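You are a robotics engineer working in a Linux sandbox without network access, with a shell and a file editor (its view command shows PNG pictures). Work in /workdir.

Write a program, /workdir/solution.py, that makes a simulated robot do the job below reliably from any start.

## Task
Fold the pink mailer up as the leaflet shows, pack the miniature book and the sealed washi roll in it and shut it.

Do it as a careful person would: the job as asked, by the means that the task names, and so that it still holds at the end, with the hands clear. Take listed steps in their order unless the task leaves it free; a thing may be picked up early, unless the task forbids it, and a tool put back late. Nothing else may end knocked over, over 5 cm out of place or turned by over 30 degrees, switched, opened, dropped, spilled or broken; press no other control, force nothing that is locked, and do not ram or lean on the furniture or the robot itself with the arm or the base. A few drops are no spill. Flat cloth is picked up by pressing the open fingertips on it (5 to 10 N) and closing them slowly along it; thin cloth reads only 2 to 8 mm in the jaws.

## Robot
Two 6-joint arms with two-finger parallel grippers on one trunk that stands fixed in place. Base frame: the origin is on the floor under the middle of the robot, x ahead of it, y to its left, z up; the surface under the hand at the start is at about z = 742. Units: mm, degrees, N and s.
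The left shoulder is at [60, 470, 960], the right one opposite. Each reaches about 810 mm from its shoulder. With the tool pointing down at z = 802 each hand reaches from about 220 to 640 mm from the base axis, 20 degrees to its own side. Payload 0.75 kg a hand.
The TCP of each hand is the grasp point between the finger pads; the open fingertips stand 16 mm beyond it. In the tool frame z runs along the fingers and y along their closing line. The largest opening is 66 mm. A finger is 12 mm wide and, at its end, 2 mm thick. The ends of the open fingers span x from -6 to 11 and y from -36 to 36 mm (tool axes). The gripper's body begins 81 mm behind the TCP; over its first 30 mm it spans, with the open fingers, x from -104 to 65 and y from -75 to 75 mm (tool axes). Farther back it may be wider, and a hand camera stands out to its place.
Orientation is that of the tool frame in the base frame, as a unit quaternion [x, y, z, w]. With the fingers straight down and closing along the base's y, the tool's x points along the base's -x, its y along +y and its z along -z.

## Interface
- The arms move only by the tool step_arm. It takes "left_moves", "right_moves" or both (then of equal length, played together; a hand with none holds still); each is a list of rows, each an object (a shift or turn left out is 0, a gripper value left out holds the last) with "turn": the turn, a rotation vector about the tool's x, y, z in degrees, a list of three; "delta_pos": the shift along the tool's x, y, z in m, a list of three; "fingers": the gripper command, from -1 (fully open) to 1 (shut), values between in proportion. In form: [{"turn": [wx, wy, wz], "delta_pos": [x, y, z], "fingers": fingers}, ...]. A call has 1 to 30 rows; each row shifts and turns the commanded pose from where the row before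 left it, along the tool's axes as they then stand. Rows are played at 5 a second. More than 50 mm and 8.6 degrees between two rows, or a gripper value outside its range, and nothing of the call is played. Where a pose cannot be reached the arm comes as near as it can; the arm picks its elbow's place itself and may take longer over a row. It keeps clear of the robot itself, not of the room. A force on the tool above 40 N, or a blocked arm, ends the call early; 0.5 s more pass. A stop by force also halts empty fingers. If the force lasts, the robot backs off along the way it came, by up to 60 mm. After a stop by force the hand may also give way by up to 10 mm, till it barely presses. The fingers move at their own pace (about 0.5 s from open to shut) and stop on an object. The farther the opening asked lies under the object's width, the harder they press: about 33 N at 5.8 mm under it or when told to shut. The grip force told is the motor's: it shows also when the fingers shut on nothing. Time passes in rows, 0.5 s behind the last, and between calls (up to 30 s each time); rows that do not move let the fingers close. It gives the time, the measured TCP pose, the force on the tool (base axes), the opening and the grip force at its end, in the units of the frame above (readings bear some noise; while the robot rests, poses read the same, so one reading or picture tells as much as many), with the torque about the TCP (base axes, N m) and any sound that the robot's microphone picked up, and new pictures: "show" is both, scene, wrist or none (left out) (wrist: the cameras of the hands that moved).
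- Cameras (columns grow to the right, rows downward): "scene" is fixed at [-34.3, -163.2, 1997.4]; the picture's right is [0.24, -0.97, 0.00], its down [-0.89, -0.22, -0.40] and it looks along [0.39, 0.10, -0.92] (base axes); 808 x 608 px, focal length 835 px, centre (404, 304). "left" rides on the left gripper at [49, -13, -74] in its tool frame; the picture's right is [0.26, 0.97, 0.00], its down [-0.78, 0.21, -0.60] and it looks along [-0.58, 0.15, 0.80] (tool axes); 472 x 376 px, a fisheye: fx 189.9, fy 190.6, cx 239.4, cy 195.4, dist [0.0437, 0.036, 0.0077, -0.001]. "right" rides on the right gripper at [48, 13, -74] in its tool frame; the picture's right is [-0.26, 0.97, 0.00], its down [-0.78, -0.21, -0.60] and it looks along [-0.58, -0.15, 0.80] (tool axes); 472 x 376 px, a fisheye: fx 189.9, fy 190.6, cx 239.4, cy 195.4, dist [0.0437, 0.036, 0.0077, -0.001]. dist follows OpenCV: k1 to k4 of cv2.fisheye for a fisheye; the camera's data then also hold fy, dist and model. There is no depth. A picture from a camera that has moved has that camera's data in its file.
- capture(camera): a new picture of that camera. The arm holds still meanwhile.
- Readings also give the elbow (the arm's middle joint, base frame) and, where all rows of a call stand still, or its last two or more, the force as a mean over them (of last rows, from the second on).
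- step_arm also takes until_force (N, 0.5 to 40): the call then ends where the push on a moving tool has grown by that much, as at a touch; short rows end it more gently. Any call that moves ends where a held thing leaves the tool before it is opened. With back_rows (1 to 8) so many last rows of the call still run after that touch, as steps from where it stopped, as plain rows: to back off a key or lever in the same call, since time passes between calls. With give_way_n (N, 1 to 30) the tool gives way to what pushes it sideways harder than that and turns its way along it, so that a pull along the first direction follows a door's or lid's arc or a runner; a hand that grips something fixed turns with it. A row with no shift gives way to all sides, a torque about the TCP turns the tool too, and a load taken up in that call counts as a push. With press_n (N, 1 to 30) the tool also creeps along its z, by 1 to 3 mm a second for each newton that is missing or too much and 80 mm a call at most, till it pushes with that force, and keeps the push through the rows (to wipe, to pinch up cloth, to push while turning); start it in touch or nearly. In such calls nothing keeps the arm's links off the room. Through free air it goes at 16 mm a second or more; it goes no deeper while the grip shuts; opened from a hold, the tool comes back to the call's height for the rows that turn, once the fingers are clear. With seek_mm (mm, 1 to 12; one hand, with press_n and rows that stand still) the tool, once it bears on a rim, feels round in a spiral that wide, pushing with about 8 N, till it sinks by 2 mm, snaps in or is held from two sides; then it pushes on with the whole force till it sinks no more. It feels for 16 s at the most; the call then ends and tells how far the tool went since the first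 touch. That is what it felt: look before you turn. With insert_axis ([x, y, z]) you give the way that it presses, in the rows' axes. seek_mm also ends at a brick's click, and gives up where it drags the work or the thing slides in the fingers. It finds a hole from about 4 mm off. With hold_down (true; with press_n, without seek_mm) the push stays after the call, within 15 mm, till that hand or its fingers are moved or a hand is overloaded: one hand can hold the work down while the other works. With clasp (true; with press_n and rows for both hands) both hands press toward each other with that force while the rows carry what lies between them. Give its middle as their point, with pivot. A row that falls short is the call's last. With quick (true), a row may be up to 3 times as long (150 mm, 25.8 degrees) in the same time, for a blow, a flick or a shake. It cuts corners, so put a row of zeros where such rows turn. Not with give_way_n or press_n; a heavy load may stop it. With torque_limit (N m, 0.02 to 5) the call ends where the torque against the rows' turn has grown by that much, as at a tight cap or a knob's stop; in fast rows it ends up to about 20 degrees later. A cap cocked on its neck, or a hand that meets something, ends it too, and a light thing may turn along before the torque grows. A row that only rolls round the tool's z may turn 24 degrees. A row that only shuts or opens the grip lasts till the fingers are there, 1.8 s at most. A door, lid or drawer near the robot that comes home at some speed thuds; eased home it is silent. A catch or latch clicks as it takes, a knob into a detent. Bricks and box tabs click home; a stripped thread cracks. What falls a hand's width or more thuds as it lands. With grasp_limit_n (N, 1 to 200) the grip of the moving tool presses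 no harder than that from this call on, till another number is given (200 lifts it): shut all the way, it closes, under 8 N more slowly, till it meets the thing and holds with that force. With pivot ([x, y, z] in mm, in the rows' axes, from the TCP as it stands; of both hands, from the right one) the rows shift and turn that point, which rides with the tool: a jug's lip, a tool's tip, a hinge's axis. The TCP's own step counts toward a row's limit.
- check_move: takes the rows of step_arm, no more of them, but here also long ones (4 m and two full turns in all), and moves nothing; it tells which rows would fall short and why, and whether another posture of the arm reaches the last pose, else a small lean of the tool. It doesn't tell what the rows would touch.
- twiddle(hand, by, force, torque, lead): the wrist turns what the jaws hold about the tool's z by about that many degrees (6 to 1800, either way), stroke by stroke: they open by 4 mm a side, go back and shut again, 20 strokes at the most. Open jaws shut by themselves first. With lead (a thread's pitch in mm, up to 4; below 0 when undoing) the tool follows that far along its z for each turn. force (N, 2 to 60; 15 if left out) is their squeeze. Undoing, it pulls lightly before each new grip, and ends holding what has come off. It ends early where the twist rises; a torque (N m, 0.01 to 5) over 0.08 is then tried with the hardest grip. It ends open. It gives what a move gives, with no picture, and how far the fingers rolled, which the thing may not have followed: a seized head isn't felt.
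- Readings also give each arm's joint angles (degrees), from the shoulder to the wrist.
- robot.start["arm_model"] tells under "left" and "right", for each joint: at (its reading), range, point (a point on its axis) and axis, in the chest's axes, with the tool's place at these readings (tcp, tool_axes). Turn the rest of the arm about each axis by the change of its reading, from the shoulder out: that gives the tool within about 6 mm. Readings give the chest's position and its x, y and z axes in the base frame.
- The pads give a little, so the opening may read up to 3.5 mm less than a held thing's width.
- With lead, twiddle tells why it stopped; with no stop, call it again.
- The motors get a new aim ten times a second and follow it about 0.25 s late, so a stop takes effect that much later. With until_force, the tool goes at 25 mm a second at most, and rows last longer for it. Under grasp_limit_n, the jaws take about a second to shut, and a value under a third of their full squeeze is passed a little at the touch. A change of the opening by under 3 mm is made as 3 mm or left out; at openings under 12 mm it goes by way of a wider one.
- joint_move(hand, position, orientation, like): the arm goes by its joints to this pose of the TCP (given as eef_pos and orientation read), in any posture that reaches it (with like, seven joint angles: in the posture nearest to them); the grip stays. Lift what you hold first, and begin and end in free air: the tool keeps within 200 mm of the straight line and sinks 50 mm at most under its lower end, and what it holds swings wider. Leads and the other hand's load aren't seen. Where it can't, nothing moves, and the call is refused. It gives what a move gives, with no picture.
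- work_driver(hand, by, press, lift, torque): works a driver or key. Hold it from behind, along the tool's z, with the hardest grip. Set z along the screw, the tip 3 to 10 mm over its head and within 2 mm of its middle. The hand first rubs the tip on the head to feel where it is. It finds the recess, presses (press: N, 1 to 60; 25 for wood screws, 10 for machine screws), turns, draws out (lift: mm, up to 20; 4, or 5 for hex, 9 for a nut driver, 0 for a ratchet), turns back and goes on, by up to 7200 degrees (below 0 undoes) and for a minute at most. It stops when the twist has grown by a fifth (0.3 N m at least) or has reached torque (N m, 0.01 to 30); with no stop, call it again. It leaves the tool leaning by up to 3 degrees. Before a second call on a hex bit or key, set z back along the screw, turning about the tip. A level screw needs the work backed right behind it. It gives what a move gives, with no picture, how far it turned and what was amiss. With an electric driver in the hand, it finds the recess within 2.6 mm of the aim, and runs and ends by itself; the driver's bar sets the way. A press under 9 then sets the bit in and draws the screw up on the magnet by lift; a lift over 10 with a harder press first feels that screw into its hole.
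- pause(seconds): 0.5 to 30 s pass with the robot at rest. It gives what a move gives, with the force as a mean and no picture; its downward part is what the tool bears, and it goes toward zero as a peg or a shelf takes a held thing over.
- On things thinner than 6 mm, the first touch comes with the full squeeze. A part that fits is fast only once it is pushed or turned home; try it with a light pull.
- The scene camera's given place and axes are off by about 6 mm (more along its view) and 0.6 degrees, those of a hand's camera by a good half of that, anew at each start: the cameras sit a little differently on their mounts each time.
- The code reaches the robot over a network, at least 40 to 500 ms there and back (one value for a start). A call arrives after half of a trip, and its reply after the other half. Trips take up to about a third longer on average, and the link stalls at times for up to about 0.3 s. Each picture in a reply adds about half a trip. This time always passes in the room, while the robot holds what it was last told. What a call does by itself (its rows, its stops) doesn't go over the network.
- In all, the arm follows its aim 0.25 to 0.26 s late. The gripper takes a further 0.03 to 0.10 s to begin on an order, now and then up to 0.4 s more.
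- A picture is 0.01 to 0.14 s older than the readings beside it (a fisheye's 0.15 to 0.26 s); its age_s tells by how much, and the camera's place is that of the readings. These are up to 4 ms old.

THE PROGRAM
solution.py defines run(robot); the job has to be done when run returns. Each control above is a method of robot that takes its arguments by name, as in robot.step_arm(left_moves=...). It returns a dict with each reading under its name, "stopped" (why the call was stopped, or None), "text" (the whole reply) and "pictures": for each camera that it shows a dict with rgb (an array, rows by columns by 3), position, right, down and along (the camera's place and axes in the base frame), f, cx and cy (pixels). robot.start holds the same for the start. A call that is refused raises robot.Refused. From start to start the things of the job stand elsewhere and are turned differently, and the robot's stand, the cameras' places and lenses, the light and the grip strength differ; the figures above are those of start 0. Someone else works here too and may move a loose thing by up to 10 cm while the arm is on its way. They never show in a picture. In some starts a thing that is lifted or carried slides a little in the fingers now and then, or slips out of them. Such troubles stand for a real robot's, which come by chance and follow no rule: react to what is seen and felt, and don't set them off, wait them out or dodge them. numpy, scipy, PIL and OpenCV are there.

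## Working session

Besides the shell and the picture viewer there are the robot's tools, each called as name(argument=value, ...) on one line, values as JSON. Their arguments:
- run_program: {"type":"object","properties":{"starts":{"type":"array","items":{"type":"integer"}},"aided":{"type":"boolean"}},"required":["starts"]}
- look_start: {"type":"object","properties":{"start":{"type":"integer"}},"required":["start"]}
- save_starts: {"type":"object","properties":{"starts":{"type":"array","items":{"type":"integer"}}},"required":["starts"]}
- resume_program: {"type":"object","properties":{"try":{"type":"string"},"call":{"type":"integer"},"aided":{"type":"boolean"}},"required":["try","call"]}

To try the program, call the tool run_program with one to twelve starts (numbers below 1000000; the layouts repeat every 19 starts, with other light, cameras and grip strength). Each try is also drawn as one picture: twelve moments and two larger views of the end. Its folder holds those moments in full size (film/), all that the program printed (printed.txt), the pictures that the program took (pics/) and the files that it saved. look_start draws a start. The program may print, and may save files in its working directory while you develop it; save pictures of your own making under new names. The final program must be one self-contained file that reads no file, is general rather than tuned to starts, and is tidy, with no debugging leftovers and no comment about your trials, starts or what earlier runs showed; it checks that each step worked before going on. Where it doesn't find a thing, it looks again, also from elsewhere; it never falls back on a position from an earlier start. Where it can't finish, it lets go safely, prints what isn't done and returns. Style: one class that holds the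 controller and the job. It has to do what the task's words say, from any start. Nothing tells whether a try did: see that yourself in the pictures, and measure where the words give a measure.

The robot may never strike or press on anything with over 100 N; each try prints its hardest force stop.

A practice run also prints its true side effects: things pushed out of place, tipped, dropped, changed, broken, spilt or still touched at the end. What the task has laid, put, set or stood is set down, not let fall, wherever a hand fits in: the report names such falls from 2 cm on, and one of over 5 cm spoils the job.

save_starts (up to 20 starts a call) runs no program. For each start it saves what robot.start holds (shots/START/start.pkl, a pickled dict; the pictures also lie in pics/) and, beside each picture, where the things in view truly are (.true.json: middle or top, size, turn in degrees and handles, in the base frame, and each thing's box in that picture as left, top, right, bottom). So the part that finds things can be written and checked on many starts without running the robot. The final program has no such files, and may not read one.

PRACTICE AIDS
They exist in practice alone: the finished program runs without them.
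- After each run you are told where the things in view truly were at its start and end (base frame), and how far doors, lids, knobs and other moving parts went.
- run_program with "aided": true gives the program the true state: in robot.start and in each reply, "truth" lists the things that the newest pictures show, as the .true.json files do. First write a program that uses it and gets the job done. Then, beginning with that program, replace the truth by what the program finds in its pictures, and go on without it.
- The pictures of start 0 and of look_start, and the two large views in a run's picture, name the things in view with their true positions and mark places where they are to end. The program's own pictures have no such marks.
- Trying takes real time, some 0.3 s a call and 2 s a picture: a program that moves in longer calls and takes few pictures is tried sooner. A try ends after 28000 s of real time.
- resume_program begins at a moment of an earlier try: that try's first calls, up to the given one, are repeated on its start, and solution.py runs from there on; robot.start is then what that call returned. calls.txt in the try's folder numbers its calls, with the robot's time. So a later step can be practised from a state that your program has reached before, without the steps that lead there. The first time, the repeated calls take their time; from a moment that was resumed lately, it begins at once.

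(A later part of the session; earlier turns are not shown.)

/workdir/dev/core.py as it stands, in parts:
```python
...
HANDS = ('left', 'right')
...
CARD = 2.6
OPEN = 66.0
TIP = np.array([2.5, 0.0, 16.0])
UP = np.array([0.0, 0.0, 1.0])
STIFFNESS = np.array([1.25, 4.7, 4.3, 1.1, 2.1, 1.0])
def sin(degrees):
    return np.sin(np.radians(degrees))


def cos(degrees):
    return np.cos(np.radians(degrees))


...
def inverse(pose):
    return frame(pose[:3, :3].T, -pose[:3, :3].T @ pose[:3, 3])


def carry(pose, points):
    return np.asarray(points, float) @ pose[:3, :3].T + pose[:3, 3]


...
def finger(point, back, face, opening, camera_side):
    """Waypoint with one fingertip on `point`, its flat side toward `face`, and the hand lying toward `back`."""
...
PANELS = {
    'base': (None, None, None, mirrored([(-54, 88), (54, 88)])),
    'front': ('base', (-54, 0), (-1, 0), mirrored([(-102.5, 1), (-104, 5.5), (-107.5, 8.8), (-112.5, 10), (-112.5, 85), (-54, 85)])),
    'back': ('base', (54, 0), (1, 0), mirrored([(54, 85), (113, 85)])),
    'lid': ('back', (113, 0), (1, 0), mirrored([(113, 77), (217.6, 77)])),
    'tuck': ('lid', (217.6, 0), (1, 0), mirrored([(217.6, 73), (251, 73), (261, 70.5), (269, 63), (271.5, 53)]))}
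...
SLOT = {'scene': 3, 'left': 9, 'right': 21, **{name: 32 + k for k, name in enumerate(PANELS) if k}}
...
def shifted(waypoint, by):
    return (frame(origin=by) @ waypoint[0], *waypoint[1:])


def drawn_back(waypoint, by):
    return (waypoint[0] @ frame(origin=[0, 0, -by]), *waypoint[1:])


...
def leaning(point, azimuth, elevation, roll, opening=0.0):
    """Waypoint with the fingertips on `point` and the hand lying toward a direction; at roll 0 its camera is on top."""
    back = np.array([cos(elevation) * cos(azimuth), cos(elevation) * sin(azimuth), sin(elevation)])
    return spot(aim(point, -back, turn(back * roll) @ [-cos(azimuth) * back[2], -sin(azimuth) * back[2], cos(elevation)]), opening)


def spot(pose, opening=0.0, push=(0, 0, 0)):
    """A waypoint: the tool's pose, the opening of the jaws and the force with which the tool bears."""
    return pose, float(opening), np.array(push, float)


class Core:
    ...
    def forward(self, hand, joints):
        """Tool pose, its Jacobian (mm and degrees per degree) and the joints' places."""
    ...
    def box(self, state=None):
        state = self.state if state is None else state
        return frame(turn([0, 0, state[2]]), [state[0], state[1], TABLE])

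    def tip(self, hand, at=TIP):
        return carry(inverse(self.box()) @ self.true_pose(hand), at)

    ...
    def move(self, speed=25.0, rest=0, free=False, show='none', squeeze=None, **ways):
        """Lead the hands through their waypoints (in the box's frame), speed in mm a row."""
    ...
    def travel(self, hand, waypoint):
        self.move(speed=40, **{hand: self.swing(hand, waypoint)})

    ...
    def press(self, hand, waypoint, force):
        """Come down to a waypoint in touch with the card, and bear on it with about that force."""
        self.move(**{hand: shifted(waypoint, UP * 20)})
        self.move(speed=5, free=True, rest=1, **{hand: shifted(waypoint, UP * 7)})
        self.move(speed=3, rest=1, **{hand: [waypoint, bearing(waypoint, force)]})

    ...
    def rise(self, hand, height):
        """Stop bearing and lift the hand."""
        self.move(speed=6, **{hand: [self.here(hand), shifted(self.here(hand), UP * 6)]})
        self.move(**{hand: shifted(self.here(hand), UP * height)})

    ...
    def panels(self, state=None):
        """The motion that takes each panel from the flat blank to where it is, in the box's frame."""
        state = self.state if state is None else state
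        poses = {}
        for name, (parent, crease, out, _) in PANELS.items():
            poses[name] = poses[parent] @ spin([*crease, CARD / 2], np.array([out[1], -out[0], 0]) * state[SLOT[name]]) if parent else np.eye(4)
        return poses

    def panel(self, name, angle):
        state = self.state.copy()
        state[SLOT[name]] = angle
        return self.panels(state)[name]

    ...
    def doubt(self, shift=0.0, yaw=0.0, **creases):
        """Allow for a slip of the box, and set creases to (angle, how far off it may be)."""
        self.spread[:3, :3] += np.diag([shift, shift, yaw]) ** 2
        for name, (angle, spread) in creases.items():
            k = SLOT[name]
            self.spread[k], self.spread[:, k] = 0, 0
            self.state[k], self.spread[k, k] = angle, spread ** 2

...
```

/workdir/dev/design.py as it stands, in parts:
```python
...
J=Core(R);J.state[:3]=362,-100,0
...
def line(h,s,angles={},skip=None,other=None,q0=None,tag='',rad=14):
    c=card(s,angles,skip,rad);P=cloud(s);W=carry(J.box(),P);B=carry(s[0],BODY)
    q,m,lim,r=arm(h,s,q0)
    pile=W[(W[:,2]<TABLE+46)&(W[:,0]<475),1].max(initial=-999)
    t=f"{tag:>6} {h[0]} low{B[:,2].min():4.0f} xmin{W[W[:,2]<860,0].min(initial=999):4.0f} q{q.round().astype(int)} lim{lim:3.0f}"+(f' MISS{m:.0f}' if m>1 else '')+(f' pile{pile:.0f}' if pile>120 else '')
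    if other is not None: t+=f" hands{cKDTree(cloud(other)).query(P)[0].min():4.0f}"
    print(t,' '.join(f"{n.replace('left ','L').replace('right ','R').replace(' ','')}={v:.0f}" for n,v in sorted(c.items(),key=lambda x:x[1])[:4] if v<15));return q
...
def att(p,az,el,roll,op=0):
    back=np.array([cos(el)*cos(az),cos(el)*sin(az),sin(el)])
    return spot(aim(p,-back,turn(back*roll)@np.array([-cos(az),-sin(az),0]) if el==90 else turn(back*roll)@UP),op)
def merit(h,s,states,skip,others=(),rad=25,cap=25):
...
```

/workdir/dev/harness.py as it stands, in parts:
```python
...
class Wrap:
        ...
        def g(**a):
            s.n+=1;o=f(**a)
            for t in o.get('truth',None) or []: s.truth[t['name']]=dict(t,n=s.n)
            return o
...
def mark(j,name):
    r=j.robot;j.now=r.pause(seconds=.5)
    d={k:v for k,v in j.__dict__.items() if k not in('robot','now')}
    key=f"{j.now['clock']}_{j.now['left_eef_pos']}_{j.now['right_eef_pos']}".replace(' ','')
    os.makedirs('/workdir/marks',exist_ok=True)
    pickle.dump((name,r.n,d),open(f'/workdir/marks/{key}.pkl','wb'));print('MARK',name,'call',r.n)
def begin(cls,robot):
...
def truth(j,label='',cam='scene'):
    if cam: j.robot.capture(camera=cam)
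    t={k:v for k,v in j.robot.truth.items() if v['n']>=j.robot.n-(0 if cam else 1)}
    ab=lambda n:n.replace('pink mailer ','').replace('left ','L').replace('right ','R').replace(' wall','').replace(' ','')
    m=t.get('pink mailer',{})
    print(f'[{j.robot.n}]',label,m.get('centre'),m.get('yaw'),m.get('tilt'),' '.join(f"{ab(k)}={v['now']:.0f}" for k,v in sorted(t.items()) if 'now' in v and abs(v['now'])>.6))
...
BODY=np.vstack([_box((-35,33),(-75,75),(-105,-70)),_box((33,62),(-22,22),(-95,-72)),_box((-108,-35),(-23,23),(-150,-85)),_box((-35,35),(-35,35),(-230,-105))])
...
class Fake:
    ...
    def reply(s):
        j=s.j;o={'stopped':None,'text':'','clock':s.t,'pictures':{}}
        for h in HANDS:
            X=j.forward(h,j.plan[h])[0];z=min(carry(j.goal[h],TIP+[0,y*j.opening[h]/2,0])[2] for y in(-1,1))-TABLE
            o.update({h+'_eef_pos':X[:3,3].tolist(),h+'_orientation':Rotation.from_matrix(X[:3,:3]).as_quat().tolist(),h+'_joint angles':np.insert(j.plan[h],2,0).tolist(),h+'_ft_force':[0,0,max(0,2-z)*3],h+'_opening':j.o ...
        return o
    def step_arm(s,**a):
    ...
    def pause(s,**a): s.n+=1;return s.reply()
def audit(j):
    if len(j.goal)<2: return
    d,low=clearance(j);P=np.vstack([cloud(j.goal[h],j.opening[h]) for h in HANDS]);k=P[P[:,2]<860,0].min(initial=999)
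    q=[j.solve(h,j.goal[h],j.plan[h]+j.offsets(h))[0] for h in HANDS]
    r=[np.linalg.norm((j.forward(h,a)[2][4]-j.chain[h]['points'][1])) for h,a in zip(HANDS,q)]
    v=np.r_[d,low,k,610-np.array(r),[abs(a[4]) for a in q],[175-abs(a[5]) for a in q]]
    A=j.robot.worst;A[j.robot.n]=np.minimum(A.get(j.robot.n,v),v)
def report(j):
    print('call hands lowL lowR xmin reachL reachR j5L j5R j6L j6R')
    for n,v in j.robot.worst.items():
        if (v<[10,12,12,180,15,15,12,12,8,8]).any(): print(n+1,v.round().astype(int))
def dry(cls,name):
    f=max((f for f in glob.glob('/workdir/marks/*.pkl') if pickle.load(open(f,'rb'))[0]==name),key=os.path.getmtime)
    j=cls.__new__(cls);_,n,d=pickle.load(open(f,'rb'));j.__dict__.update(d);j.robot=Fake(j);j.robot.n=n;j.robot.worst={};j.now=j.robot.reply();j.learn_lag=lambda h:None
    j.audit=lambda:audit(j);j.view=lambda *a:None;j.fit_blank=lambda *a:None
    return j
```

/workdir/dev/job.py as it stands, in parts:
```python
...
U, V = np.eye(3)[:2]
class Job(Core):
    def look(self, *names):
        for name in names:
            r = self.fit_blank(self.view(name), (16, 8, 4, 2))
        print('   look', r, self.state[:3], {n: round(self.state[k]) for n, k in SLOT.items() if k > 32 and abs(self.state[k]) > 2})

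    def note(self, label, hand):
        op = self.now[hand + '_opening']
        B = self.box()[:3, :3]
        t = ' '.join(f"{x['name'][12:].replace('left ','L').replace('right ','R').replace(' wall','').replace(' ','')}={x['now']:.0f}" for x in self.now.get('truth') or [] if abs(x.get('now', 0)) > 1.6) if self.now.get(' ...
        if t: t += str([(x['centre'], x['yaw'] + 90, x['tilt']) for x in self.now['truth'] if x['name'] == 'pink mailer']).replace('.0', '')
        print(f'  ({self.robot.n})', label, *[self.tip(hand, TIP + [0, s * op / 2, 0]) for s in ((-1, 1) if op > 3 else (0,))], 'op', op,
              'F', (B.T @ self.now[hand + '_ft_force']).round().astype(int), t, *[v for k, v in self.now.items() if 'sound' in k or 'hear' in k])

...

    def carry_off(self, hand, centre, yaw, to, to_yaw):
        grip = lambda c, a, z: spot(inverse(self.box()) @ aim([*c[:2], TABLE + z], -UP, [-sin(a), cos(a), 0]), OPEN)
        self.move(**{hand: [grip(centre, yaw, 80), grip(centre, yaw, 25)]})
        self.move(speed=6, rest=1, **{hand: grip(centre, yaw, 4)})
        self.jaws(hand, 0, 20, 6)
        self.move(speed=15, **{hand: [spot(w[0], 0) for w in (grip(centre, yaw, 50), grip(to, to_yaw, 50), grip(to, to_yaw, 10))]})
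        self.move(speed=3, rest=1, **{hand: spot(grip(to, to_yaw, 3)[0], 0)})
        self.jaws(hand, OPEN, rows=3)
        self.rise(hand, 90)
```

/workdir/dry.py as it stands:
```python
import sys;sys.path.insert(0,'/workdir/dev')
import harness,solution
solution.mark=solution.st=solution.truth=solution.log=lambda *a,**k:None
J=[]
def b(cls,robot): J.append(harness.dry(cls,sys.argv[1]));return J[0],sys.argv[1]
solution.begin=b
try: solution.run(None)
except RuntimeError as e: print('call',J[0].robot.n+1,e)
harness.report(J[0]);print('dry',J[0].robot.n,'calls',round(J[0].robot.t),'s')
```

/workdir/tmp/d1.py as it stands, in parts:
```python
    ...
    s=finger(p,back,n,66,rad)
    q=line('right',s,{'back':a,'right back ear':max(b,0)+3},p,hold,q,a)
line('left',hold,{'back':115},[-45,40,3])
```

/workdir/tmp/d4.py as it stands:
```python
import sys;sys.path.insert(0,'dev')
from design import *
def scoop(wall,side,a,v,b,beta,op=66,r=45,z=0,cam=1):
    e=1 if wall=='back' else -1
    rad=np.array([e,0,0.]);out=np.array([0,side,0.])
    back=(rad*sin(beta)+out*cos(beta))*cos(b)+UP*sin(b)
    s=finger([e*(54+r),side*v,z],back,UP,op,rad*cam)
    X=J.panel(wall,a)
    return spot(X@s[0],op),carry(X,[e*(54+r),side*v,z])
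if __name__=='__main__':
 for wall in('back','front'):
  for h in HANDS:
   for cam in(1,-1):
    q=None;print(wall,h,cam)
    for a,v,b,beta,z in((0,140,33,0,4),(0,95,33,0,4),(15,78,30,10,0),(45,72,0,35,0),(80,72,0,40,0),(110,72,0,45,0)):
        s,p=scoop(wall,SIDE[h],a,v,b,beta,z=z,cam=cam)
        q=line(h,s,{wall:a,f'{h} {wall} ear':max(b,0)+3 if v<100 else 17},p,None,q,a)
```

```bash
cd /workdir; cat > tmp/d7.py <<'E'
import sys;sys.path[:0]=['dev','tmp']
from d4 import *
from multiprocessing import Pool
def f(a):
    wall,a,v=a;e=1 if wall=='back' else -1
    X=J.panel(wall,a);p=carry(X,[e*106,v,-1.5]);out=[]
    st={wall:a,'right '+wall+' ear':22}
    if wall=='front': st.update({'back':91,'right back ear':19})
    for az in range(-150,-29,10):
      for el in range(15,80,8):
        if X[:3,2]@[cos(az)*cos(el),sin(az)*cos(el),sin(el)]>.05: continue
        for r in range(90,271,30):
            out.append((round(merit('right',att(p,az,el,r),[st],p,rad=30)),az,el,r))
    return f'{wall} {a} {v} '+str(sorted(out,reverse=True)[:9]).replace(', ',',')
with Pool() as P:
    print(*P.map(f,[(w,a,-70) for w in('back','front') for a in(48,70,90,115,140,172)]),sep='\n')
for v in (135,145,160):
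  for el in(42,55):
    for st in ({'back':90},{'back':130},{'back':172},{'back':91,'front':90},{'back':91,'front':172}):
        s=att((0,v,3),90,el,180,66);line('left',s,st,[carry(s[0],TIP+[0,y*33,0]) for y in(-1,1)],tag=f'{v} {el} {list(st.values())}',rad=1)
E
time OMP_NUM_THREADS=1 python3 tmp/d7.py | sed 's/low.*lim//'
```

```text
back 48 -70 [(-1,-30,39,270),(-1,-30,39,240),(-1,-30,39,210),(-1,-30,39,180),(-1,-30,39,150),(-1,-30,39,120),(-1,-30,39,90),(-1,-30,31,270),(-1,-30,31,240)]
back 70 -70 [(2,-30,31,210),(1,-40,23,210),(1,-50,15,210),(0,-30,31,120),(0,-40,23,240),(0,-40,23,150),(0,-50,15,150),(-1,-30,63,270),(-1,-30,63,240)]
back 90 -70 [(10,-40,23,240),(9,-30,31,240),(9,-40,23,150),(8,-30,31,210),(8,-30,31,150),(8,-30,31,120),(7,-30,31,90),(7,-40,31,240),(7,-40,23,90)]
back 115 -70 [(18,-30,31,240),(18,-30,31,150),(17,-30,39,240),(17,-30,39,150),(17,-30,31,90),(16,-30,31,270),(16,-30,31,180),(15,-30,39,90),(15,-30,31,120)]
back 140 -70 [(20,-30,55,270),(20,-30,55,180),(20,-30,55,90),(20,-30,47,270),(20,-30,47,180),(20,-30,47,150),(20,-30,47,90),(20,-30,39,150),(19,-30,63,150)]
back 172 -70 [(24,-30,79,270),(24,-30,79,210),(24,-30,79,180),(24,-30,79,150),(24,-30,79,120),(24,-30,79,90),(24,-40,79,270),(24,-40,79,180),(24,-40,79,150)]
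front 48 -70 [(-10,-100,15,180),(-14,-100,15,150),(-15,-100,15,90),(-18,-100,15,210),(-19,-110,23,120),(-20,-100,15,120),(-26,-130,39,150),(-28,-110,23,90),(-30,-110,23,180)]
front 70 -70 [(7,-120,55,90),(7,-120,47,150),(6,-110,47,150),(6,-110,47,120),(6,-120,55,150),(6,-120,55,120),(6,-120,47,120),(6,-150,63,150),(4,-110,39,150)]
front 90 -70 [(19,-110,79,210),(19,-130,79,240),(19,-140,79,240),(19,-150,79,270),(19,-150,79,240),(18,-80,79,270),(18,-80,79,180),(18,-90,79,180),(18,-100,79,210)]
front 115 -70 [(22,-150,71,270),(22,-150,71,90),(20,-130,71,240),(20,-140,79,270),(20,-150,79,270),(20,-150,79,240),(19,-120,71,240),(19,-140,79,240),(19,-140,71,270)]
front 140 -70 [(21,-150,47,240),(21,-150,47,150),(20,-140,47,240),(20,-150,47,210),(20,-150,47,180),(20,-150,47,120),(20,-150,47,90),(19,-140,47,180),(19,-140,47,150)]
front 172 -70 [(15,-140,47,180),(15,-150,47,180),(14,-130,47,180),(13,-110,47,270),(13,-110,47,90),(13,-120,55,90),(13,-120,47,90),(13,-140,47,90),(13,-150,55,270)]
135 42 [90] l  28 pile157 Louter=-1 Ltop=2 Linner=5 Lbackear=10
135 42 [130] l  28 pile157 Louter=-1 Lbackear=2 Ltop=2 Linner=5
135 42 [172] l  28 pile157 Louter=-1 Lbackear=-1 Ltop=2 Linner=5
135 42 [91, 90] l  28 pile157 Louter=-1 Ltop=2 Linner=5 Lbackear=9
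135 42 [91, 172] l  28 pile157 Louter=-1 Lfrontear=-1 Ltop=2 Linner=5
135 55 [90] l  30 pile134 Louter=-1 Lbackear=4 Ltop=5 Linner=8
135 55 [130] l  30 pile134 Louter=-1 Lbackear=-1 Ltop=5 Linner=8
135 55 [172] l  30 pile134 Louter=-1 Lbackear=-1 Ltop=5 Linner=8
135 55 [91, 90] l  30 pile134 Louter=-1 Lbackear=3 Lfrontear=4 Ltop=5
135 55 [91, 172] l  30 pile134 Louter=-1 Lfrontear=-1 Lbackear=3 Ltop=5
145 42 [90] l  29 pile167 Louter=-1 Ltop=-1 Linner=1
145 42 [130] l  29 pile167 Louter=-1 Ltop=-1 Linner=1 Lbackear=11
145 42 [172] l  29 pile167 Louter=-1 Ltop=-1 Linner=1 Lbackear=7
145 42 [91, 90] l  29 pile167 Louter=-1 Ltop=-1 Linner=1
145 42 [91, 172] l  29 pile167 Louter=-1 Ltop=-1 Linner=1 Lfrontear=7
145 55 [90] l  31 pile144 Louter=-1 Ltop=-1 Linner=3 Lbackear=13
145 55 [130] l  31 pile144 Louter=-1 Ltop=-1 Linner=3 Lbackear=9
145 55 [172] l  31 pile144 Louter=-1 Ltop=-1 Linner=3 Lbackear=6
145 55 [91, 90] l  31 pile144 Louter=-1 Ltop=-1 Linner=3 Lbackear=12
145 55 [91, 172] l  31 pile144 Louter=-1 Ltop=-1 Linner=3 Lfrontear=6
160 42 [90] l  29 pile182 Linner=-1 Ltop=4 Louter=10
160 42 [130] l  29 pile182 Linner=-1 Ltop=4 Louter=10
160 42 [172] l  29 pile182 Linner=-1 Ltop=4 Louter=10
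160 42 [91, 90] l  29 pile182 Linner=-1 Ltop=4 Louter=10
160 42 [91, 172] l  29 pile182 Linner=-1 Ltop=4 Louter=10
160 55 [90] l  32 pile159 Linner=-1 Ltop=3 Louter=10
160 55 [130] l  32 pile159 Linner=-1 Ltop=3 Louter=10
160 55 [172] l  32 pile159 Linner=-1 Ltop=3 Louter=10
160 55 [91, 90] l  32 pile159 Linner=-1 Ltop=3 Louter=10
160 55 [91, 172] l  32 pile159 Linner=-1 Ltop=3 Louter=10
real	0m14.198s
user	0m23.156s
sys	0m0.286s
```

```bash
cd /workdir; python3 - <<'E'
s=open('dev/job.py').read()
s=s.replace('''    def carry_off(''','''    def yielding(self, hand, along, push):
        """How far (mm a newton) the fingertips give way along a direction under a push."""
        jacobian = self.forward(hand, self.plan[hand])[1][:3]
        axes = self.box()[:3, :3]
        return (axes @ along) @ (jacobian / STIFFNESS) @ np.degrees(jacobian).T @ (axes @ push) / 1000

    def sweep(self, hand, name, path, force=0.0, limit=16, grip=0.0, speed=6):
        """Lead a hand through (angle, waypoint) pairs round a panel's crease, adding the push that the crease takes."""
        for angle, waypoint in path:
            axes = self.panel(name, angle)[:3, :3]
            normal = axes[:, 2]
            push = normal - grip * axes[:, :2] @ PANELS[name][2]
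            self.move(speed=speed, rest=1, show=SHOW, **{hand: spot(*waypoint[:2], push * force)})
            behind = (carry(waypoint[0], TIP) - self.tip(hand)) @ normal
            self.note(f'{angle:.0f} f{force:.1f} b{behind:.1f}', hand)
            force = np.clip(force + behind / max(self.yielding(hand, normal, push), 0.8), 0, limit)
        return force

    def carry_off(''').replace("class Job","SHOW='wrist'\nclass Job")
open('dev/job.py','w').write(s)
E
cat > solution.py <<'E'
import sys; sys.path.insert(0,'/workdir/dev')
from job import *
from harness import *
def scoop(j,wall,a,v,b,beta,r=48,z=0):
    e=1 if wall=='back' else -1
    back=(U*e*sin(beta)-V*cos(beta))*cos(b)+UP*sin(b)
    return a,spot(j.panel(wall,a)@finger([e*(54+r),-v,z],back,UP,OPEN,U*e)[0],OPEN)
def prod(j,wall,a,r,az,el,roll,z=-1.5,v=-68):
    e=1 if wall=='back' else -1
    return a,leaning(carry(j.panel(wall,a),[e*(54+r),v,z]),az,el,roll)
def run(robot):
    j,at=begin(Job,robot)
    S=lambda *a,**k:scoop(j,'back',*a,**k)
    if at=='ear':
        w=S(0,150,33,0,z=4,r=42)[1]
        j.travel('right',shifted(w,UP*70));j.move(right=shifted(w,UP*25))
        j.move(speed=5,rest=1,free=True,right=shifted(w,UP*5))
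        j.move(speed=5,rest=1,right=[S(0,v,33,0,z=4.5,r=42)[1] for v in(140,94)])
        f=j.sweep('right','back',[S(*p,r=42) for p in[(8,90,33,0),(15,84,31,10),(28,80,21,25),(42,78,8,33),(55,78,0,33),(68,78,0,32),(80,78,0,30)]],2)
        j.sweep('right','back',[S(*p,r=42) for p in[(62,78,0,33),(45,78,6,33)]],f-2)
        j.move(speed=6,right=S(38,85,12,33,z=-4,r=45)[1])
        j.rise('left',50)
        hold=leaning([0,144,CARD+1.5],90,55,180,OPEN)
        j.travel('left',shifted(hold,UP*60));j.doubt(3,2,back=(39,8));j.look('left')
        j.press('left',hold,22)
        j.note('hold','left')
        mark(j,'b1');at='b1'
    if at=='b1':
        j.move(speed=5,right=S(38,68,10,33,z=-4,r=52)[1])
        f=j.sweep('right','back',[S(a,68,np.interp(a,[40,55,90,120],[8,0,0,-14]),np.interp(a,[55,75],[30,24]),r=np.interp(a,[55,120],[54,46])) for a in(50,62,74,86,98,110,120,120)],1,grip=.4)
        j.sweep('right','back',[S(a,68,np.interp(a,[40,55,90,120],[8,0,0,-14]),25,r=46) for a in(105,90,75)],f-2)
        w=S(62,68,0,28,z=-3,r=46)[1]
        j.move(speed=6,right=w);j.move(right=[drawn_back(w,85)])
        j.doubt(5,3,back=(63,8));j.look('left','right');truth(j)
        mark(j,'b2');at='b2'
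    if at=='b2':
        P=lambda a,r=None,**k:prod(j,'back',a,r or np.interp(a,[70,135],[56,46]),np.interp(a,[60,90,135],[-55,-48,-45]),np.interp(a,[60,90,135,172],[17,23,40,55]),195,**k)
        w=P(60,z=-8)[1]
        j.travel('right',drawn_back(w,70));j.move(speed=10,rest=1,free=True,right=w)
        f=j.sweep('right','back',[P(a) for a in(68,80,92,104,116,128,140,152,164,174,174)],.5,grip=.4)
        j.sweep('right','back',[P(a,46) for a in(160,145,130,115,100)],f-4)
        w=P(88,46,z=-6)[1]
        j.move(speed=6,right=w);j.move(right=drawn_back(w,50))
        j.doubt(5,3,back=(93,8));j.look('left','right');truth(j)
        mark(j,'b3')
E
python3 dry.py ear | grep -v '^  ('
```

```text
   look None [365.5 -90.1  -0.1] {'back': 39, 'right back ear': 17}
   look None [365.5 -90.1  -0.1] {'back': 63, 'right back ear': 17}
   look None [365.5 -90.1  -0.1] {'back': 93, 'right back ear': 17}
call hands lowL lowR xmin reachL reachR j5L j5R j6L j6R
65 [ 79  32  10 215  61 157  51  72 171  86]
66 [ 76  32   6 215  61 172  51  64 171  98]
67 [ 58  32   0 215  61 207  51  59 171 116]
68 [ 62  32   1 215  61 183  51  60 171 103]
69 [ 77  32  10 215  61 157  51  68 171  85]
79 [188  42   8 291 184 165  28  69  75  94]
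80 [192  42  -3 291 184 192  28  65  75 110]
81 [196  42  -8 291 184 224  28  61  75 130]
82 [203  42 -15 291 184 249  28  61  75 148]
83 [205  42 -20 291 184 259  28  60  75 163]
84 [206  42 -21 288 184 263  28  58  75 169]
85 [207  42 -21 288 184 266  28  58  75 169]
86 [206  42 -21 290 184 261  28  58  75 166]
87 [205  42 -17 291 184 253  28  59  75 151]
88 [198  42 -10 291 184 221  28  60  75 128]
89 [194  42  -6 291 184 184  28  65  75 107]
90 [208  42   9 291 184 185  28  70  75 104]
93 [216  42  10 291 184  49  28  94  75  28]
dry 111 calls 92 s
```

```bash
cd /workdir; python3 - <<'E'
s=open('dev/job.py').read()
s=s.replace("""            self.note(f'{angle:.0f} f""","""            self.state[SLOT[name]] = angle
            self.note(f'{angle:.0f} f""")
open('dev/job.py','w').write(s)
s=open('dev/harness.py').read()
s=s.replace("def audit(j):","""SD={}
def card_gap(j,P):
    if not SD:
        for n,p in PANELS.items():
            im=np.ones((800,800),np.uint8);cv2.fillPoly(im,[np.round(np.array(p[3])[:,::-1]+400).astype(np.int32)],0)
            SD[n]=cv2.distanceTransform(im,cv2.DIST_L2,5)
    P=carry(inverse(j.box()),P);o=[]
    for n,X in j.panels().items():
        Q=carry(inverse(X),P);i=np.clip(Q[:,:2]+400,0,799).astype(int)
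        o.append((np.hypot(SD[n][i[:,0],i[:,1]],Q[:,2]-CARD/2).min()-CARD/2,n))
    return min(o)
def audit(j):""")
s=s.replace("    A=j.robot.worst;","    for h in HANDS:\n        g=card_gap(j,carry(j.goal[h],BODY))\n        if g[0]<8: j.robot.cards[j.robot.n,h]=min(j.robot.cards.get((j.robot.n,h),g),g)\n    A=j.robot.worst;")
s=s.replace("j.robot.worst={};","j.robot.worst={};j.robot.cards={};")
s=s.replace("def dry(cls","    print('CARD',' '.join(f'{n+1}{h[0]}:{g[1]}={g[0]:.0f}' for (n,h),g in j.robot.cards.items()))\ndef dry(cls")
s=s.replace("[10,12,12,180","[10,9,9,180")
open('dev/harness.py','w').write(s)
s=open('solution.py').read()
a=s.index('def scoop');b=s.index('def prod')
s=s[:a]+'''def scoop(j,wall,a,v,r=48,z=0):
    e=1 if wall=='back' else -1
    b=np.interp(a,[8,15,28,42,55,75],[33,31,27,20,12,0]);beta=np.interp(a,[8,45],[0,20])
    back=(U*e*sin(beta)-V*cos(beta))*cos(b)+UP*sin(b)
    axes=j.panel(wall,min(a,92))[:3,:3]
    return a,finger(carry(j.panel(wall,a),[e*(54+r),-v,z]),axes@back,axes[:,2],OPEN,-U*e@axes.T)
'''+s[b:]
s=s.replace("S(0,150,33,0,z=4,r=42)","S(0,150,z=4,r=44)").replace("S(0,v,33,0,z=4.5,r=42)","S(0,v,z=4.5,r=44)")
s=s.replace("[S(*p,r=42) for p in[(8,90,33,0),(15,84,31,10),(28,80,21,25),(42,78,8,33),(55,78,0,33),(68,78,0,32),(80,78,0,30)]]","[S(*p) for p in[(8,90,44),(15,84,46),(28,80),(42,78),(55,78),(68,78),(80,78)]]")
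s=s.replace("[S(*p,r=42) for p in[(62,78,0,33),(45,78,6,33)]]","[S(a,78) for a in(62,45)]").replace("S(38,85,12,33,z=-4,r=45)","S(38,85,z=-4,r=52)").replace("S(38,68,10,33,z=-4,r=52)","S(38,74,z=-4,r=54)")
s=s.replace("S(a,68,np.interp(a,[40,55,90,120],[8,0,0,-14]),np.interp(a,[55,75],[30,24]),r=np.interp(a,[55,120],[54,46]))","S(a,74,np.interp(a,[55,120],[54,46]))").replace("S(a,68,np.interp(a,[40,55,90,120],[8,0,0,-14]),25,r=46)","S(a,74,48)").replace("S(62,68,0,28,z=-3,r=46)","S(62,74,z=-3)")
open('solution.py','w').write(s)
E
python3 dry.py ear | grep -v '^  ('
```

```text
   look None [365.5 -90.1  -0.1] {'back': 39, 'right back ear': 17}
   look None [365.5 -90.1  -0.1] {'back': 63, 'right back ear': 17}
   look None [365.5 -90.1  -0.1] {'back': 93, 'right back ear': 17}
call hands lowL lowR xmin reachL reachR j5L j5R j6L j6R
CARD 83l:left wing=6 86l:left wing=4 92r:right wing=2 93r:right wing=1 94r:right wing=7 96l:left wing=2 108l:left wing=5 109l:left wing=5
dry 109 calls 78 s
```

```bash
cd /workdir; sed -i 's/90,55,180,OPEN/90,50,180,OPEN/; s/\[-55,-48,-45\]/[-48,-45,-45]/; s/\[17,23,40,55\]),195/[15,23,40,55]),210/' solution.py; python3 dry.py ear | grep -v '^  ('
```

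```text
   look None [365.5 -90.1  -0.1] {'back': 39, 'right back ear': 17}
   look None [365.5 -90.1  -0.1] {'back': 63, 'right back ear': 17}
call 90 NO POSTURE right [ 144. -130.   69.]
call hands lowL lowR xmin reachL reachR j5L j5R j6L j6R
CARD 
dry 89 calls 53 s
```

```bash
cd /workdir; sed -i "s/j.travel('right',drawn_back(w,70))/j.travel('right',shifted(w,[0,-85,10]))/" solution.py; python3 dry.py ear | grep -v '^  ('
```

```text
   look None [365.5 -90.1  -0.1] {'back': 39, 'right back ear': 17}
   look None [365.5 -90.1  -0.1] {'back': 63, 'right back ear': 17}
   look None [365.5 -90.1  -0.1] {'back': 93, 'right back ear': 17}
call hands lowL lowR xmin reachL reachR j5L j5R j6L j6R
91 [220  33   6 291 193  43  29 102  59   9]
CARD 92r:right wing=5 93r:right wing=1 96l:left wing=8
dry 109 calls 79 s
```

resume_program(try="runs/031_start10", call=55, aided=true)

```text
start 10: the program crashed; ended at 191 s after 40 calls; force stops 0; side effects: mailer left side is still touched; mailer left roll is still touched; picture: runs/033_start10/film.png
truly, at the start (base frame, mm): pink mailer middle [316.0, 61.0, 743.0], turned -92.0 degrees; miniature book middle [476.0, -193.0, 751.0], turned 166.0 degrees; pink mailer inside top [320.0, 61.0, 745.0], turned -92.0 degrees; sealed washi roll middle [553.0, 236.0, 750.0], turned -68.0 degrees; pink mailer left inner wall middle [322.0, 244.0, 743.0], turned to 0.0 degrees (shut 90.0, open 0.0); pink mailer left wall top middle [321.0, 212.0, 743.0], turned to 0.0 degrees (shut 90.0, open 0.0); pink mailer left back ear middle [402.0, 167.0, 743.0], turned to 0.0 degrees (shut 90.0, open 0.0); pink mailer left outer wall middle [320.0, 179.0, 743.0], turned to -0.0 degrees (shut 90.0, open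 0.0); folded blue t-shirt middle [369.0, 420.0, 773.0], turned -89.0 degrees; pink mailer left lid wing middle [485.0, 154.0, 743.0], turned to 0.0 degrees (shut 90.0, open 0.0); pink mailer left front ear middle [238.0, 172.0, 743.0], turned to -0.0 degrees (shut 90.0, open 0.0); folded blue t-shirt middle [379.0, 424.0, 752.0], turned -91.0 degrees; pink mailer right wall top middle [311.0, -90.0, 743.0], turned to 0.0 degrees (shut 90.0, open 0.0); pink mailer right inner wall middle [310.0, -122.0, 743.0], turned to 0.0 degrees (shut 90.0, open 0.0); pink mailer right outer wall middle [312.0, -57.0, 743.0], turned to -0.0 degrees (shut 90.0, open 0.0); pink mailer right back ear middle [395.0, -50.0, 743.0], turned to 0.0 degrees (shut 90.0, open 0.0)
truly, at the end (base frame, mm): pink mailer middle [379.0, -81.0, 744.0], turned -83.0 degrees; miniature book middle [274.0, -433.0, 749.0], turned -180.0 degrees; pink mailer inside top [383.0, -81.0, 745.0], turned -83.0 degrees; sealed washi roll middle [553.0, 236.0, 750.0], turned -68.0 degrees; pink mailer left wall top middle [360.0, 68.0, 743.0], turned to 0.7 degrees (shut 90.0, open 0.0); pink mailer left outer wall middle [364.0, 36.0, 743.0], turned to -0.1 degrees (shut 90.0, open 0.0); pink mailer left inner wall middle [356.0, 100.0, 744.0], turned to -0.0 degrees (shut 90.0, open 0.0); pink mailer left front ear middle [284.0, 16.0, 744.0], turned to 0.0 degrees (shut 90.0, open 0.0); pink mailer left back ear middle [447.0, 37.0, 746.0], turned to 0.1 degrees (shut 90.0, open 0.0); pink mailer right inner wall middle [402.0, -263.0, 744.0], turned to -0.0 degrees (shut 90.0, open 0.0); pink mailer right wall top middle [398.0, -231.0, 744.0], turned to 0.0 degrees (shut 90.0, open 0.0); pink mailer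 right back ear middle [471.0, -171.0, 764.0], turned to 49.0 degrees (shut 90.0, open 0.0); pink mailer right outer wall middle [394.0, -198.0, 744.0], turned to 0.0 degrees (shut 90.0, open 0.0); pink mailer right front ear middle [311.0, -199.0, 744.0], turned to 0.0 degrees (shut 90.0, open 0.0); pink mailer right lid wing middle [555.0, -159.0, 754.0], turned to 1.4 degrees (shut 90.0, open 0.0); pink mailer front wall middle [296.0, -92.0, 744.0], turned to 0.1 degrees (shut 90.0, open 0.0)
truly, parts that move: pink mailer left inner wall turns from 90 (shut) to 0 (open) degrees: 0 at the start, 0 to 0 on the way, -0 at the end; pink mailer left wall top turns from 90 (shut) to 0 (open) degrees: 0 at the start, 0 to 0.7 on the way, 0.7 at the end; pink mailer left back ear turns from 90 (shut) to 0 (open) degrees: 0 at the start, 0 to 0.1 on the way, 0.1 at the end; pink mailer left outer wall turns from 90 (shut) to 0 (open) degrees: -0 at the start, -0.1 to -0 on the way, -0.1 at the end; pink mailer left lid wing turns from 90 (shut) to 0 (open) degrees: 0 at the start, 0 to 0 on the way, 0 at the end; pink mailer left front ear turns from 90 (shut) to 0 (open) degrees: -0 at the start, -0 to -0 on the way, 0 at the end; pink mailer right wall top turns from 90 (shut) to 0 (open) degrees: 0 at the start, 0 to 0 on the way, 0 at the end; pink mailer right inner wall turns from 90 (shut) to 0 (open) degrees: 0 at the start, 0 to 0 on the way, -0 at the end
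([370, -83, 743], 3, 0)]
   look (81, 0.37) [366.9 -90.4   3. ] {'back': 25, 'right back ear': 18}
  (76) hold [-32.  142.9   6.5] [ 33.7 142.8   6.6] op 65.7 F [ 4 -4 26] 
MARK b1 call 77
  (79) 50 f1.0 b0.9 [ 89.1 -74.5  40.1] [ 36.8 -58.6  76.2] op 65.5 F [ 4  2 -4] Rbackear=105 back=10[([371, -82, 744], 4, 0)]
  (80) 62 f1.7 b-1.6 [ 77.  -72.8  45.7] [ 18.1 -65.1  73.2] op 65.5 F [1 0 1] Rbackear=104 back=10[([371, -82, 744], 4, 0)]
  (81) 74 f0.7 b-1.3 [ 67.2 -73.9  48.3] [  4.3 -73.5  66.2] op 65.5 F [0 1 2] Rbackear=102 back=10[([371, -82, 744], 4, 0)]
  (82) 86 f0.1 b1.0 [ 59.5 -74.5  50.8] [ -5.9 -74.2  55. ] op 65.5 F [ 4  0 -5] Rbackear=100 back=10[([371, -82, 744], 4, 0)]
  (83) 98 f0.5 b0.0 [ 48.4 -74.3  48.9] [-17.  -74.6  46.4] op 65.5 F [ 3  0 -4] Rbackear=100 back=10[([371, -82, 744], 4, 0)]
  (84) 110 f0.5 b-0.3 [ 38.8 -73.6  45.4] [-26.7 -74.   42.7] op 65.5 F [ 4  0 -4] Rbackear=70 back=10[([371, -82, 744], 4, 0)]
  (85) 120 f0.4 b-0.6 [ 32.4 -74.4  39.9] [-33.1 -74.6  37.3] op 65.5 F [1 0 2] Rbackear=63 back=10[([371, -82, 744], 4, 0)]
  (86) 120 f0.1 b-0.9 [ 32.  -74.1  39.8] [-33.5 -74.3  37.3] op 65.5 F [ 1 -1  0] Rbackear=63 back=10[([371, -82, 744], 4, 0)]
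  (87) 105 f-2.0 b1.9 [ 44.5 -75.3  48.2] [-20.8 -74.9  45.7] op 65.3 F [-2 -1 -2] Rbackear=63 back=5[([371, -82, 744], 4, 0)]
  (88) 90 f0.0 b-4.5 [ 50.2 -72.7  49.5] [-14.5 -73.8  48.6] op 64.7 F [-9 -4  7] Rbackear=66[([372, -81, 744], 5, 0)]
  (89) 75 f0.0 b0.4 [ 67.8 -75.7  47.1] [  4.5 -75.5  63.8] op 65.5 F [-4 -1  3] Rbackear=50 back=4[([379, -81, 744], 7, 0)]
   look (89, 0.39) [377.2 -90.    6.4] {'back': 62, 'right back ear': 17}
[94]  [379.0, -81.0, 744.0] -83.0 0 Lwalltop=1 Rbackear=49 Rlidwing=1
MARK b2 call 95
Traceback (most recent call last):
  File "solution.py", line 41, in run
    j.travel('right',shifted(w,[0,-85,10]));j.move(speed=10,rest=1,free=True,right=w)
    ~~~~~~~~^^^^^^^^^^^^^^^^^^^^^^^^^^^^^^^
  File "/workdir/dev/core.py", line 334, in travel
    self.move(speed=40, **{hand: self.swing(hand, waypoint)})
                                 ~~~~~~~~~~^^^^^^^^^^^^^^^^
  File "/workdir/dev/core.py", line 324, in swing
    raise RuntimeError(f'NO POSTURE {hand} {waypoint[0][:3, 3].round()}')
RuntimeError: NO POSTURE right [  99. -165.   61.]
```

```bash
cd /workdir; head -16 runs/033_start10/printed.txt
```

```text
RESUME ear 0.3
  (60) 8 f2.0 b0.5 [100.5 -93.7   6. ] [ 92.9 -57.7  60.8] op 65.9 F [ 5 -1 -6] Rbackear=30[([368, -86, 743], 1, 0)]
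  (61) 15 f2.5 b3.9 [102.  -91.1   9. ] [ 86.2 -56.6  62.9] op 65.9 F [ 5  0 -7] Rbackear=32 back=5[([368, -86, 743], 1, 0)]
  (62) 28 f6.3 b4.0 [102.4 -87.4  21.3] [ 71.  -57.2  70.7] op 65.9 F [ 7 -3 -9] Rbackear=38 back=19[([370, -84, 744], 2, 0)]
  (63) 42 f10.5 b3.4 [ 96.5 -85.7  33.5] [ 50.1 -63.5  74.8] op 65.9 F [ 9 -4 -8] Rbackear=55 back=33[([370, -84, 743], 3, 0)]
  (64) 55 f13.8 b-15.1 [ 65.7 -60.5  41.9] [  9.6 -51.5  74.8] op 65.7 F [2 1 1] Rbackear=121 back=10[([370, -83, 743], 3, 0)]
  (65) 68 f2.1 b-2.0 [ 70.7 -76.2  45.2] [  9.4 -72.2  67.9] op 65.5 F [1 0 2] Rbackear=100 back=10[([370, -83, 743], 3, 0)]
  (66) 80 f0.9 b0.3 [ 63.7 -76.7  48.6] [ -0.8 -76.8  59.9] op 65.5 F [ 4  1 -5] Rbackear=98 back=10[([370, -83, 743], 3, 0)]
  (67) 62 f-1.0 b2.5 [ 80.1 -80.6  42.8] [ 21.3 -71.8  70.2] op 65.5 F [-1 -1 -4] Rbackear=94 back=10[([370, -83, 743], 3, 0)]
  (68) 45 f0.7 b1.3 [ 89.6 -79.8  33.5] [ 40.5 -60.5  72.4] op 65.5 F [ 0 -2 -4] Rbackear=96 back=10[([370, -83, 743], 3, 0)]
   look (81, 0.37) [366.9 -90.4   3. ] {'back': 25, 'right back ear': 18}
  (76) hold [-32.  142.9   6.5] [ 33.7 142.8   6.6] op 65.7 F [ 4 -4 26] 
MARK b1 call 77
  (79) 50 f1.0 b0.9 [ 89.1 -74.5  40.1] [ 36.8 -58.6  76.2] op 65.5 F [ 4  2 -4] Rbackear=105 back=10[([371, -82, 744], 4, 0)]
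  (80) 62 f1.7 b-1.6 [ 77.  -72.8  45.7] [ 18.1 -65.1  73.2] op 65.5 F [1 0 1] Rbackear=104 back=10[([371, -82, 744], 4, 0)]
  (81) 74 f0.7 b-1.3 [ 67.2 -73.9  48.3] [  4.3 -73.5  66.2] op 65.5 F [0 1 2] Rbackear=102 back=10[([371, -82, 744], 4, 0)]
```

```bash
cd /workdir; python3 - <<'E'
s=open('solution.py').read()
a=s.index("        f=j.sweep('right','back',[S(*p)");b=s.index("        j.sweep('right','back',[S(a,78) for a in(62,45)]")
s=s[:a]+'''        f=j.sweep('right','back',[S(a,93,45) for a in(10,20,30,40,40)],2,limit=7)
        j.move(speed=5,rest=1,right=[S(20,95,45)[1],S(4,95,50,z=1)[1],S(4,73,50,z=1)[1]]);j.note('in','right')
        f=j.sweep('right','back',[S(a,73,50) for a in(15,30,44,57,70,82)],1,limit=9,grip=.2)
'''+s[b:]
s=s.replace("[S(a,78) for a in(62,45)]","[S(a,74) for a in(62,45)]")
s=s.replace("for v in(140,94)","for v in(140,93)")
s=s.replace("    if at=='b2':\n","    if at=='b2':\n        return\n")
open('solution.py','w').write(s)
s=open('dev/job.py').read()
s=s.replace("for s in ((-1, 1) if op > 3 else (0,))], 'op', op,","for s in ((-1, 1) if op > 3 else (0,))][:2 if both else 1] if both else [min([self.tip(hand, TIP + [0, s * op / 2, 0]) for s in (-1, 1)], key=lambda p: -abs(p[0]))], *(['op', op] if both else []),").replace("def note(self, label, hand):","def note(self, label, hand, both=True):").replace("b{behind:.1f}', hand)","b{behind:.1f}', hand, False)").replace("spot(*waypoint[:2], push * force)","spot(*waypoint[:2], push * max(force, 0))")
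s=s.replace("t += str([(x['centre'], x['yaw'] + 90, x['tilt']) for x in self.now['truth'] if x['name'] == 'pink mailer']).replace('.0', '')","t += ''.join(' @%.0f,%.0f,%.0f y%.0f t%.0f' % (*x['centre'], x['yaw'] + 90, x['tilt']) for x in self.now['truth'] if x['name'] == 'pink mailer')")
open('dev/job.py','w').write(s)
E
python3 dry.py ear | grep -v '^  ('
```

```text
   look None [365.5 -90.1  -0.1] {'back': 39, 'right back ear': 17}
   look None [365.5 -90.1  -0.1] {'back': 63, 'right back ear': 17}
call hands lowL lowR xmin reachL reachR j5L j5R j6L j6R
CARD 65r:right wing=5 73r:right wing=8
dry 94 calls 64 s
```

resume_program(try="runs/031_start10", call=55, aided=true)

```text
start 10: the program ran to its end; ended at 203 s after 45 calls; force stops 0; side effects: mailer left side is still touched; mailer left roll is still touched; picture: runs/034_start10/film.png
truly, at the start (base frame, mm): pink mailer middle [316.0, 61.0, 743.0], turned -92.0 degrees; miniature book middle [476.0, -193.0, 751.0], turned 166.0 degrees; pink mailer inside top [320.0, 61.0, 745.0], turned -92.0 degrees; sealed washi roll middle [553.0, 236.0, 750.0], turned -68.0 degrees; pink mailer left inner wall middle [322.0, 244.0, 743.0], turned to 0.0 degrees (shut 90.0, open 0.0); pink mailer left wall top middle [321.0, 212.0, 743.0], turned to 0.0 degrees (shut 90.0, open 0.0); pink mailer left back ear middle [402.0, 167.0, 743.0], turned to 0.0 degrees (shut 90.0, open 0.0); pink mailer left outer wall middle [320.0, 179.0, 743.0], turned to -0.0 degrees (shut 90.0, open 0.0); folded blue t-shirt middle [369.0, 420.0, 773.0], turned -89.0 degrees; pink mailer left lid wing middle [485.0, 154.0, 743.0], turned to 0.0 degrees (shut 90.0, open 0.0); pink mailer left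 front ear middle [238.0, 172.0, 743.0], turned to -0.0 degrees (shut 90.0, open 0.0); folded blue t-shirt middle [379.0, 424.0, 752.0], turned -91.0 degrees; pink mailer right wall top middle [311.0, -90.0, 743.0], turned to 0.0 degrees (shut 90.0, open 0.0); pink mailer right inner wall middle [310.0, -122.0, 743.0], turned to 0.0 degrees (shut 90.0, open 0.0); pink mailer right outer wall middle [312.0, -57.0, 743.0], turned to -0.0 degrees (shut 90.0, open 0.0); pink mailer right back ear middle [395.0, -50.0, 743.0], turned to 0.0 degrees (shut 90.0, open 0.0)
truly, at the end (base frame, mm): pink mailer middle [360.0, -88.0, 744.0], turned -91.0 degrees; miniature book middle [274.0, -433.0, 749.0], turned -180.0 degrees; pink mailer inside top [364.0, -88.0, 745.0], turned -91.0 degrees; sealed washi roll middle [553.0, 236.0, 750.0], turned -68.0 degrees; pink mailer left wall top middle [363.0, 63.0, 743.0], turned to 0.3 degrees (shut 90.0, open 0.0); pink mailer left inner wall middle [364.0, 95.0, 744.0], turned to -0.0 degrees (shut 90.0, open 0.0); pink mailer left outer wall middle [363.0, 30.0, 743.0], turned to 0.1 degrees (shut 90.0, open 0.0); pink mailer right lid wing middle [487.0, -189.0, 826.0], turned to 1.4 degrees (shut 90.0, open 0.0); pink mailer right back ear middle [418.0, -191.0, 776.0], turned to 45.4 degrees (shut 90.0, open 0.0); pink mailer left back ear middle [435.0, 19.0, 764.0], turned to 0.8 degrees (shut 90.0, open 0.0); pink mailer left front ear middle [280.0, 23.0, 744.0], turned to 1.4 degrees (shut 90.0, open 0.0); pink mailer right wall top middle [356.0, -239.0, 744.0], turned to 0.4 degrees (shut 90.0, open 0.0); pink mailer right inner wall middle [355.0, -271.0, 744.0], turned to 0.2 degrees (shut 90.0, open 0.0); pink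 mailer right outer wall middle [357.0, -206.0, 744.0], turned to -0.5 degrees (shut 90.0, open 0.0); pink mailer left lid wing middle [492.0, 8.0, 825.0], turned to 0.0 degrees (shut 90.0, open 0.0); pink mailer lid middle [490.0, -91.0, 825.0], turned to 0.1 degrees (shut 90.0, open 0.0)
truly, parts that move: pink mailer left inner wall turns from 90 (shut) to 0 (open) degrees: 0 at the start, 0 to 0 on the way, -0 at the end; pink mailer left wall top turns from 90 (shut) to 0 (open) degrees: 0 at the start, 0 to 2.1 on the way, 0.3 at the end; pink mailer left back ear turns from 90 (shut) to 0 (open) degrees: 0 at the start, -2.5 to 0.8 on the way, 0.8 at the end; pink mailer left outer wall turns from 90 (shut) to 0 (open) degrees: -0 at the start, -0.1 to 3.3 on the way, 0.1 at the end; pink mailer left lid wing turns from 90 (shut) to 0 (open) degrees: 0 at the start, 0 to 0 on the way, 0 at the end; pink mailer left front ear turns from 90 (shut) to 0 (open) degrees: -0 at the start, -0 to 3.1 on the way, 1.4 at the end; pink mailer right wall top turns from 90 (shut) to 0 (open) degrees: 0 at the start, 0 to 0.4 on the way, 0.4 at the end; pink mailer right inner wall turns from 90 (shut) to 0 (open) degrees: 0 at the start, 0 to 0.2 on the way, 0.2 at the end
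3.6 [ 87.1 -89.4  32.2] F [ 4  0 -5] Rbackear=88 back=2 @368,-86,743 y1 t0
  (64) 40 f3.3 b-2.9 [ 87.2 -90.1  31.3] F [-1 -1  2] Rbackear=87 back=2 @368,-86,743 y1 t0
  (65) in [108.4 -82.9   3.9] [105.2 -46.8  58.7] op 65.7 F [-6 -7  5] 
  (66) 15 f1.0 b5.4 [109.1 -82.3   9.4] F [ 7  0 -8] Rbackear=46 back=8 @369,-85,743 y2 t0
  (67) 30 f6.4 b4.6 [104.6 -82.3  24.1] F [ 8 -3 -9] Rbackear=47 back=24 @369,-85,744 y2 t0
  (68) 44 f9.0 b4.4 [ 98.  -82.1  36.1] F [10 -5 -6] Rbackear=47 back=38 @369,-84,743 y2 t0
  (69) 57 f9.0 b5.1 [ 89.4 -82.4  44.4] F [ 7 -6  3] Rbackear=47 back=51 @369,-84,743 y2 t0
  (70) 70 f9.0 b8.0 [ 81.1 -82.6  49. ] F [ 7 -7  6] Rbackear=47 back=61 @369,-84,743 y2 t0
  (71) 82 f9.0 b4.8 [ 67.1 -82.9  51. ] F [ 9 -6 -1] Rbackear=47 back=77 @369,-84,743 y2 t0
  (72) 62 f7.0 b0.2 [ 80.1 -80.3  47.4] F [-1 -7 -1] Rbackear=47 back=64 @370,-83,743 y3 t0
  (73) 45 f7.1 b1.2 [ 93.6 -79.7  37.5] F [ 2 -5 -4] Rbackear=47 back=45 @370,-83,743 y3 t0
   look (76, 0.22) [367.2 -91.    2.6] {'back': 31, 'right back ear': 18}
  (81) hold [-32.4 143.7   6.2] [ 32.9 144.1   5.9] op 65.3 F [ 0  1 29] 
MARK b1 call 82
  (84) 50 f1.0 b3.0 [ 92.4 -74.8  40.5] F [ 6  1 -5] Rbackear=46 Louter=3 Lfrontear=3 back=42 @372,-84,749 y3 t3
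  (85) 62 f3.3 b0.2 [ 79.5 -73.5  46. ] F [ 4 -1  2] Rbackear=46 Louter=3 Lfrontear=3 back=57 @372,-84,749 y3 t3
  (86) 74 f3.4 b-0.1 [ 69.1 -73.6  49.9] F [4 0 2] Rbackear=46 Louter=3 Lbackear=-2 Lfrontear=3 back=70 @371,-84,748 y3 t3
  (87) 86 f3.4 b1.3 [ 60.  -75.9  50.2] F [ 8  0 -5] Rbackear=46 Louter=2 Lfrontear=2 back=78 @369,-85,747 y2 t2
  (88) 98 f3.9 b0.9 [ 49.7 -77.1  47.8] F [ 7  0 -5] Rbackear=46 back=90 @368,-85,745 y2 t1
  (89) 110 f4.3 b3.0 [ 43.  -78.8  44.3] F [8 0 0] Rbackear=46 back=94 @366,-86,744 y1 t0
  (90) 120 f5.6 b4.5 [ 38.3 -80.2  40.2] F [ 7 -1  4] Rbackear=45 back=94 @362,-87,744 y0 t0
  (91) 120 f7.7 b-0.9 [ 34.5 -80.2  35.8] F [ 6 -2  4] Rbackear=45 back=94 @360,-88,744 y-1 t0
  (92) 105 f5.3 b-3.8 [ 39.5 -76.7  45.3] F [ 1 -2 -4] Rbackear=45 Louter=3 Lfrontear=2 back=86 @360,-88,749 y-1 t3
  (93) 90 f3.6 b-4.6 [ 50.5 -72.8  45.8] F [-3 -2  3] Rbackear=45 Louter=2 Lfrontear=2 back=71 @360,-88,751 y-1 t4
  (94) 75 f1.4 b-3.0 [ 63.8 -72.7  45.7] F [-4  0  3] Rbackear=45 Lwalltop=2 Louter=2 back=53 Lfrontear=2 @360,-88,752 y-1 t4
   look (91, 0.43) [358.4 -92.7  -2.4] {'back': 51, 'right back ear': 17}
[99]  [360.0, -88.0, 744.0] -91.0 0 Lbackear=1 Lfrontear=1 Rbackear=45 Rlidwing=1
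MARK b2 call 100
```

```bash
cd /workdir; head -8 runs/034_start10/printed.txt; ls runs/034_start10/pics | head -30
```

```text
RESUME ear 0.3
  (60) 10 f2.0 b0.6 [ 99.4 -94.1   7.4] F [ 6  0 -7] Rbackear=30 back=2 @368,-86,743 y1 t0
  (61) 20 f2.5 b2.4 [ 97.7 -95.6  13.5] F [ 5  2 -8] Rbackear=32 back=8 @368,-86,743 y1 t0
  (62) 30 f5.1 b1.9 [ 94.8 -95.4  21.3] F [ 7  0 -8] Rbackear=51 back=14 @368,-86,743 y1 t0
  (63) 40 f7.0 b-3.6 [ 87.1 -89.4  32.2] F [ 4  0 -5] Rbackear=88 back=2 @368,-86,743 y1 t0
  (64) 40 f3.3 b-2.9 [ 87.2 -90.1  31.3] F [-1 -1  2] Rbackear=87 back=2 @368,-86,743 y1 t0
  (65) in [108.4 -82.9   3.9] [105.2 -46.8  58.7] op 65.7 F [-6 -7  5] 
  (66) 15 f1.0 b5.4 [109.1 -82.3   9.4] F [ 7  0 -8] Rbackear=46 back=8 @369,-85,743 y2 t0
084_right.json
084_right.png
085_right.json
085_right.png
086_right.json
086_right.png
088_right.json
088_right.png
089_right.json
089_right.png
092_right.json
092_right.png
093_right.json
093_right.png
094_right.json
094_right.png
095_right.json
095_right.png
097_right.json
097_right.png
098_right.json
098_right.png
099_right.json
099_right.png
100_right.json
100_right.png
106_left.json
106_left.png
113_right.json
113_right.png
```

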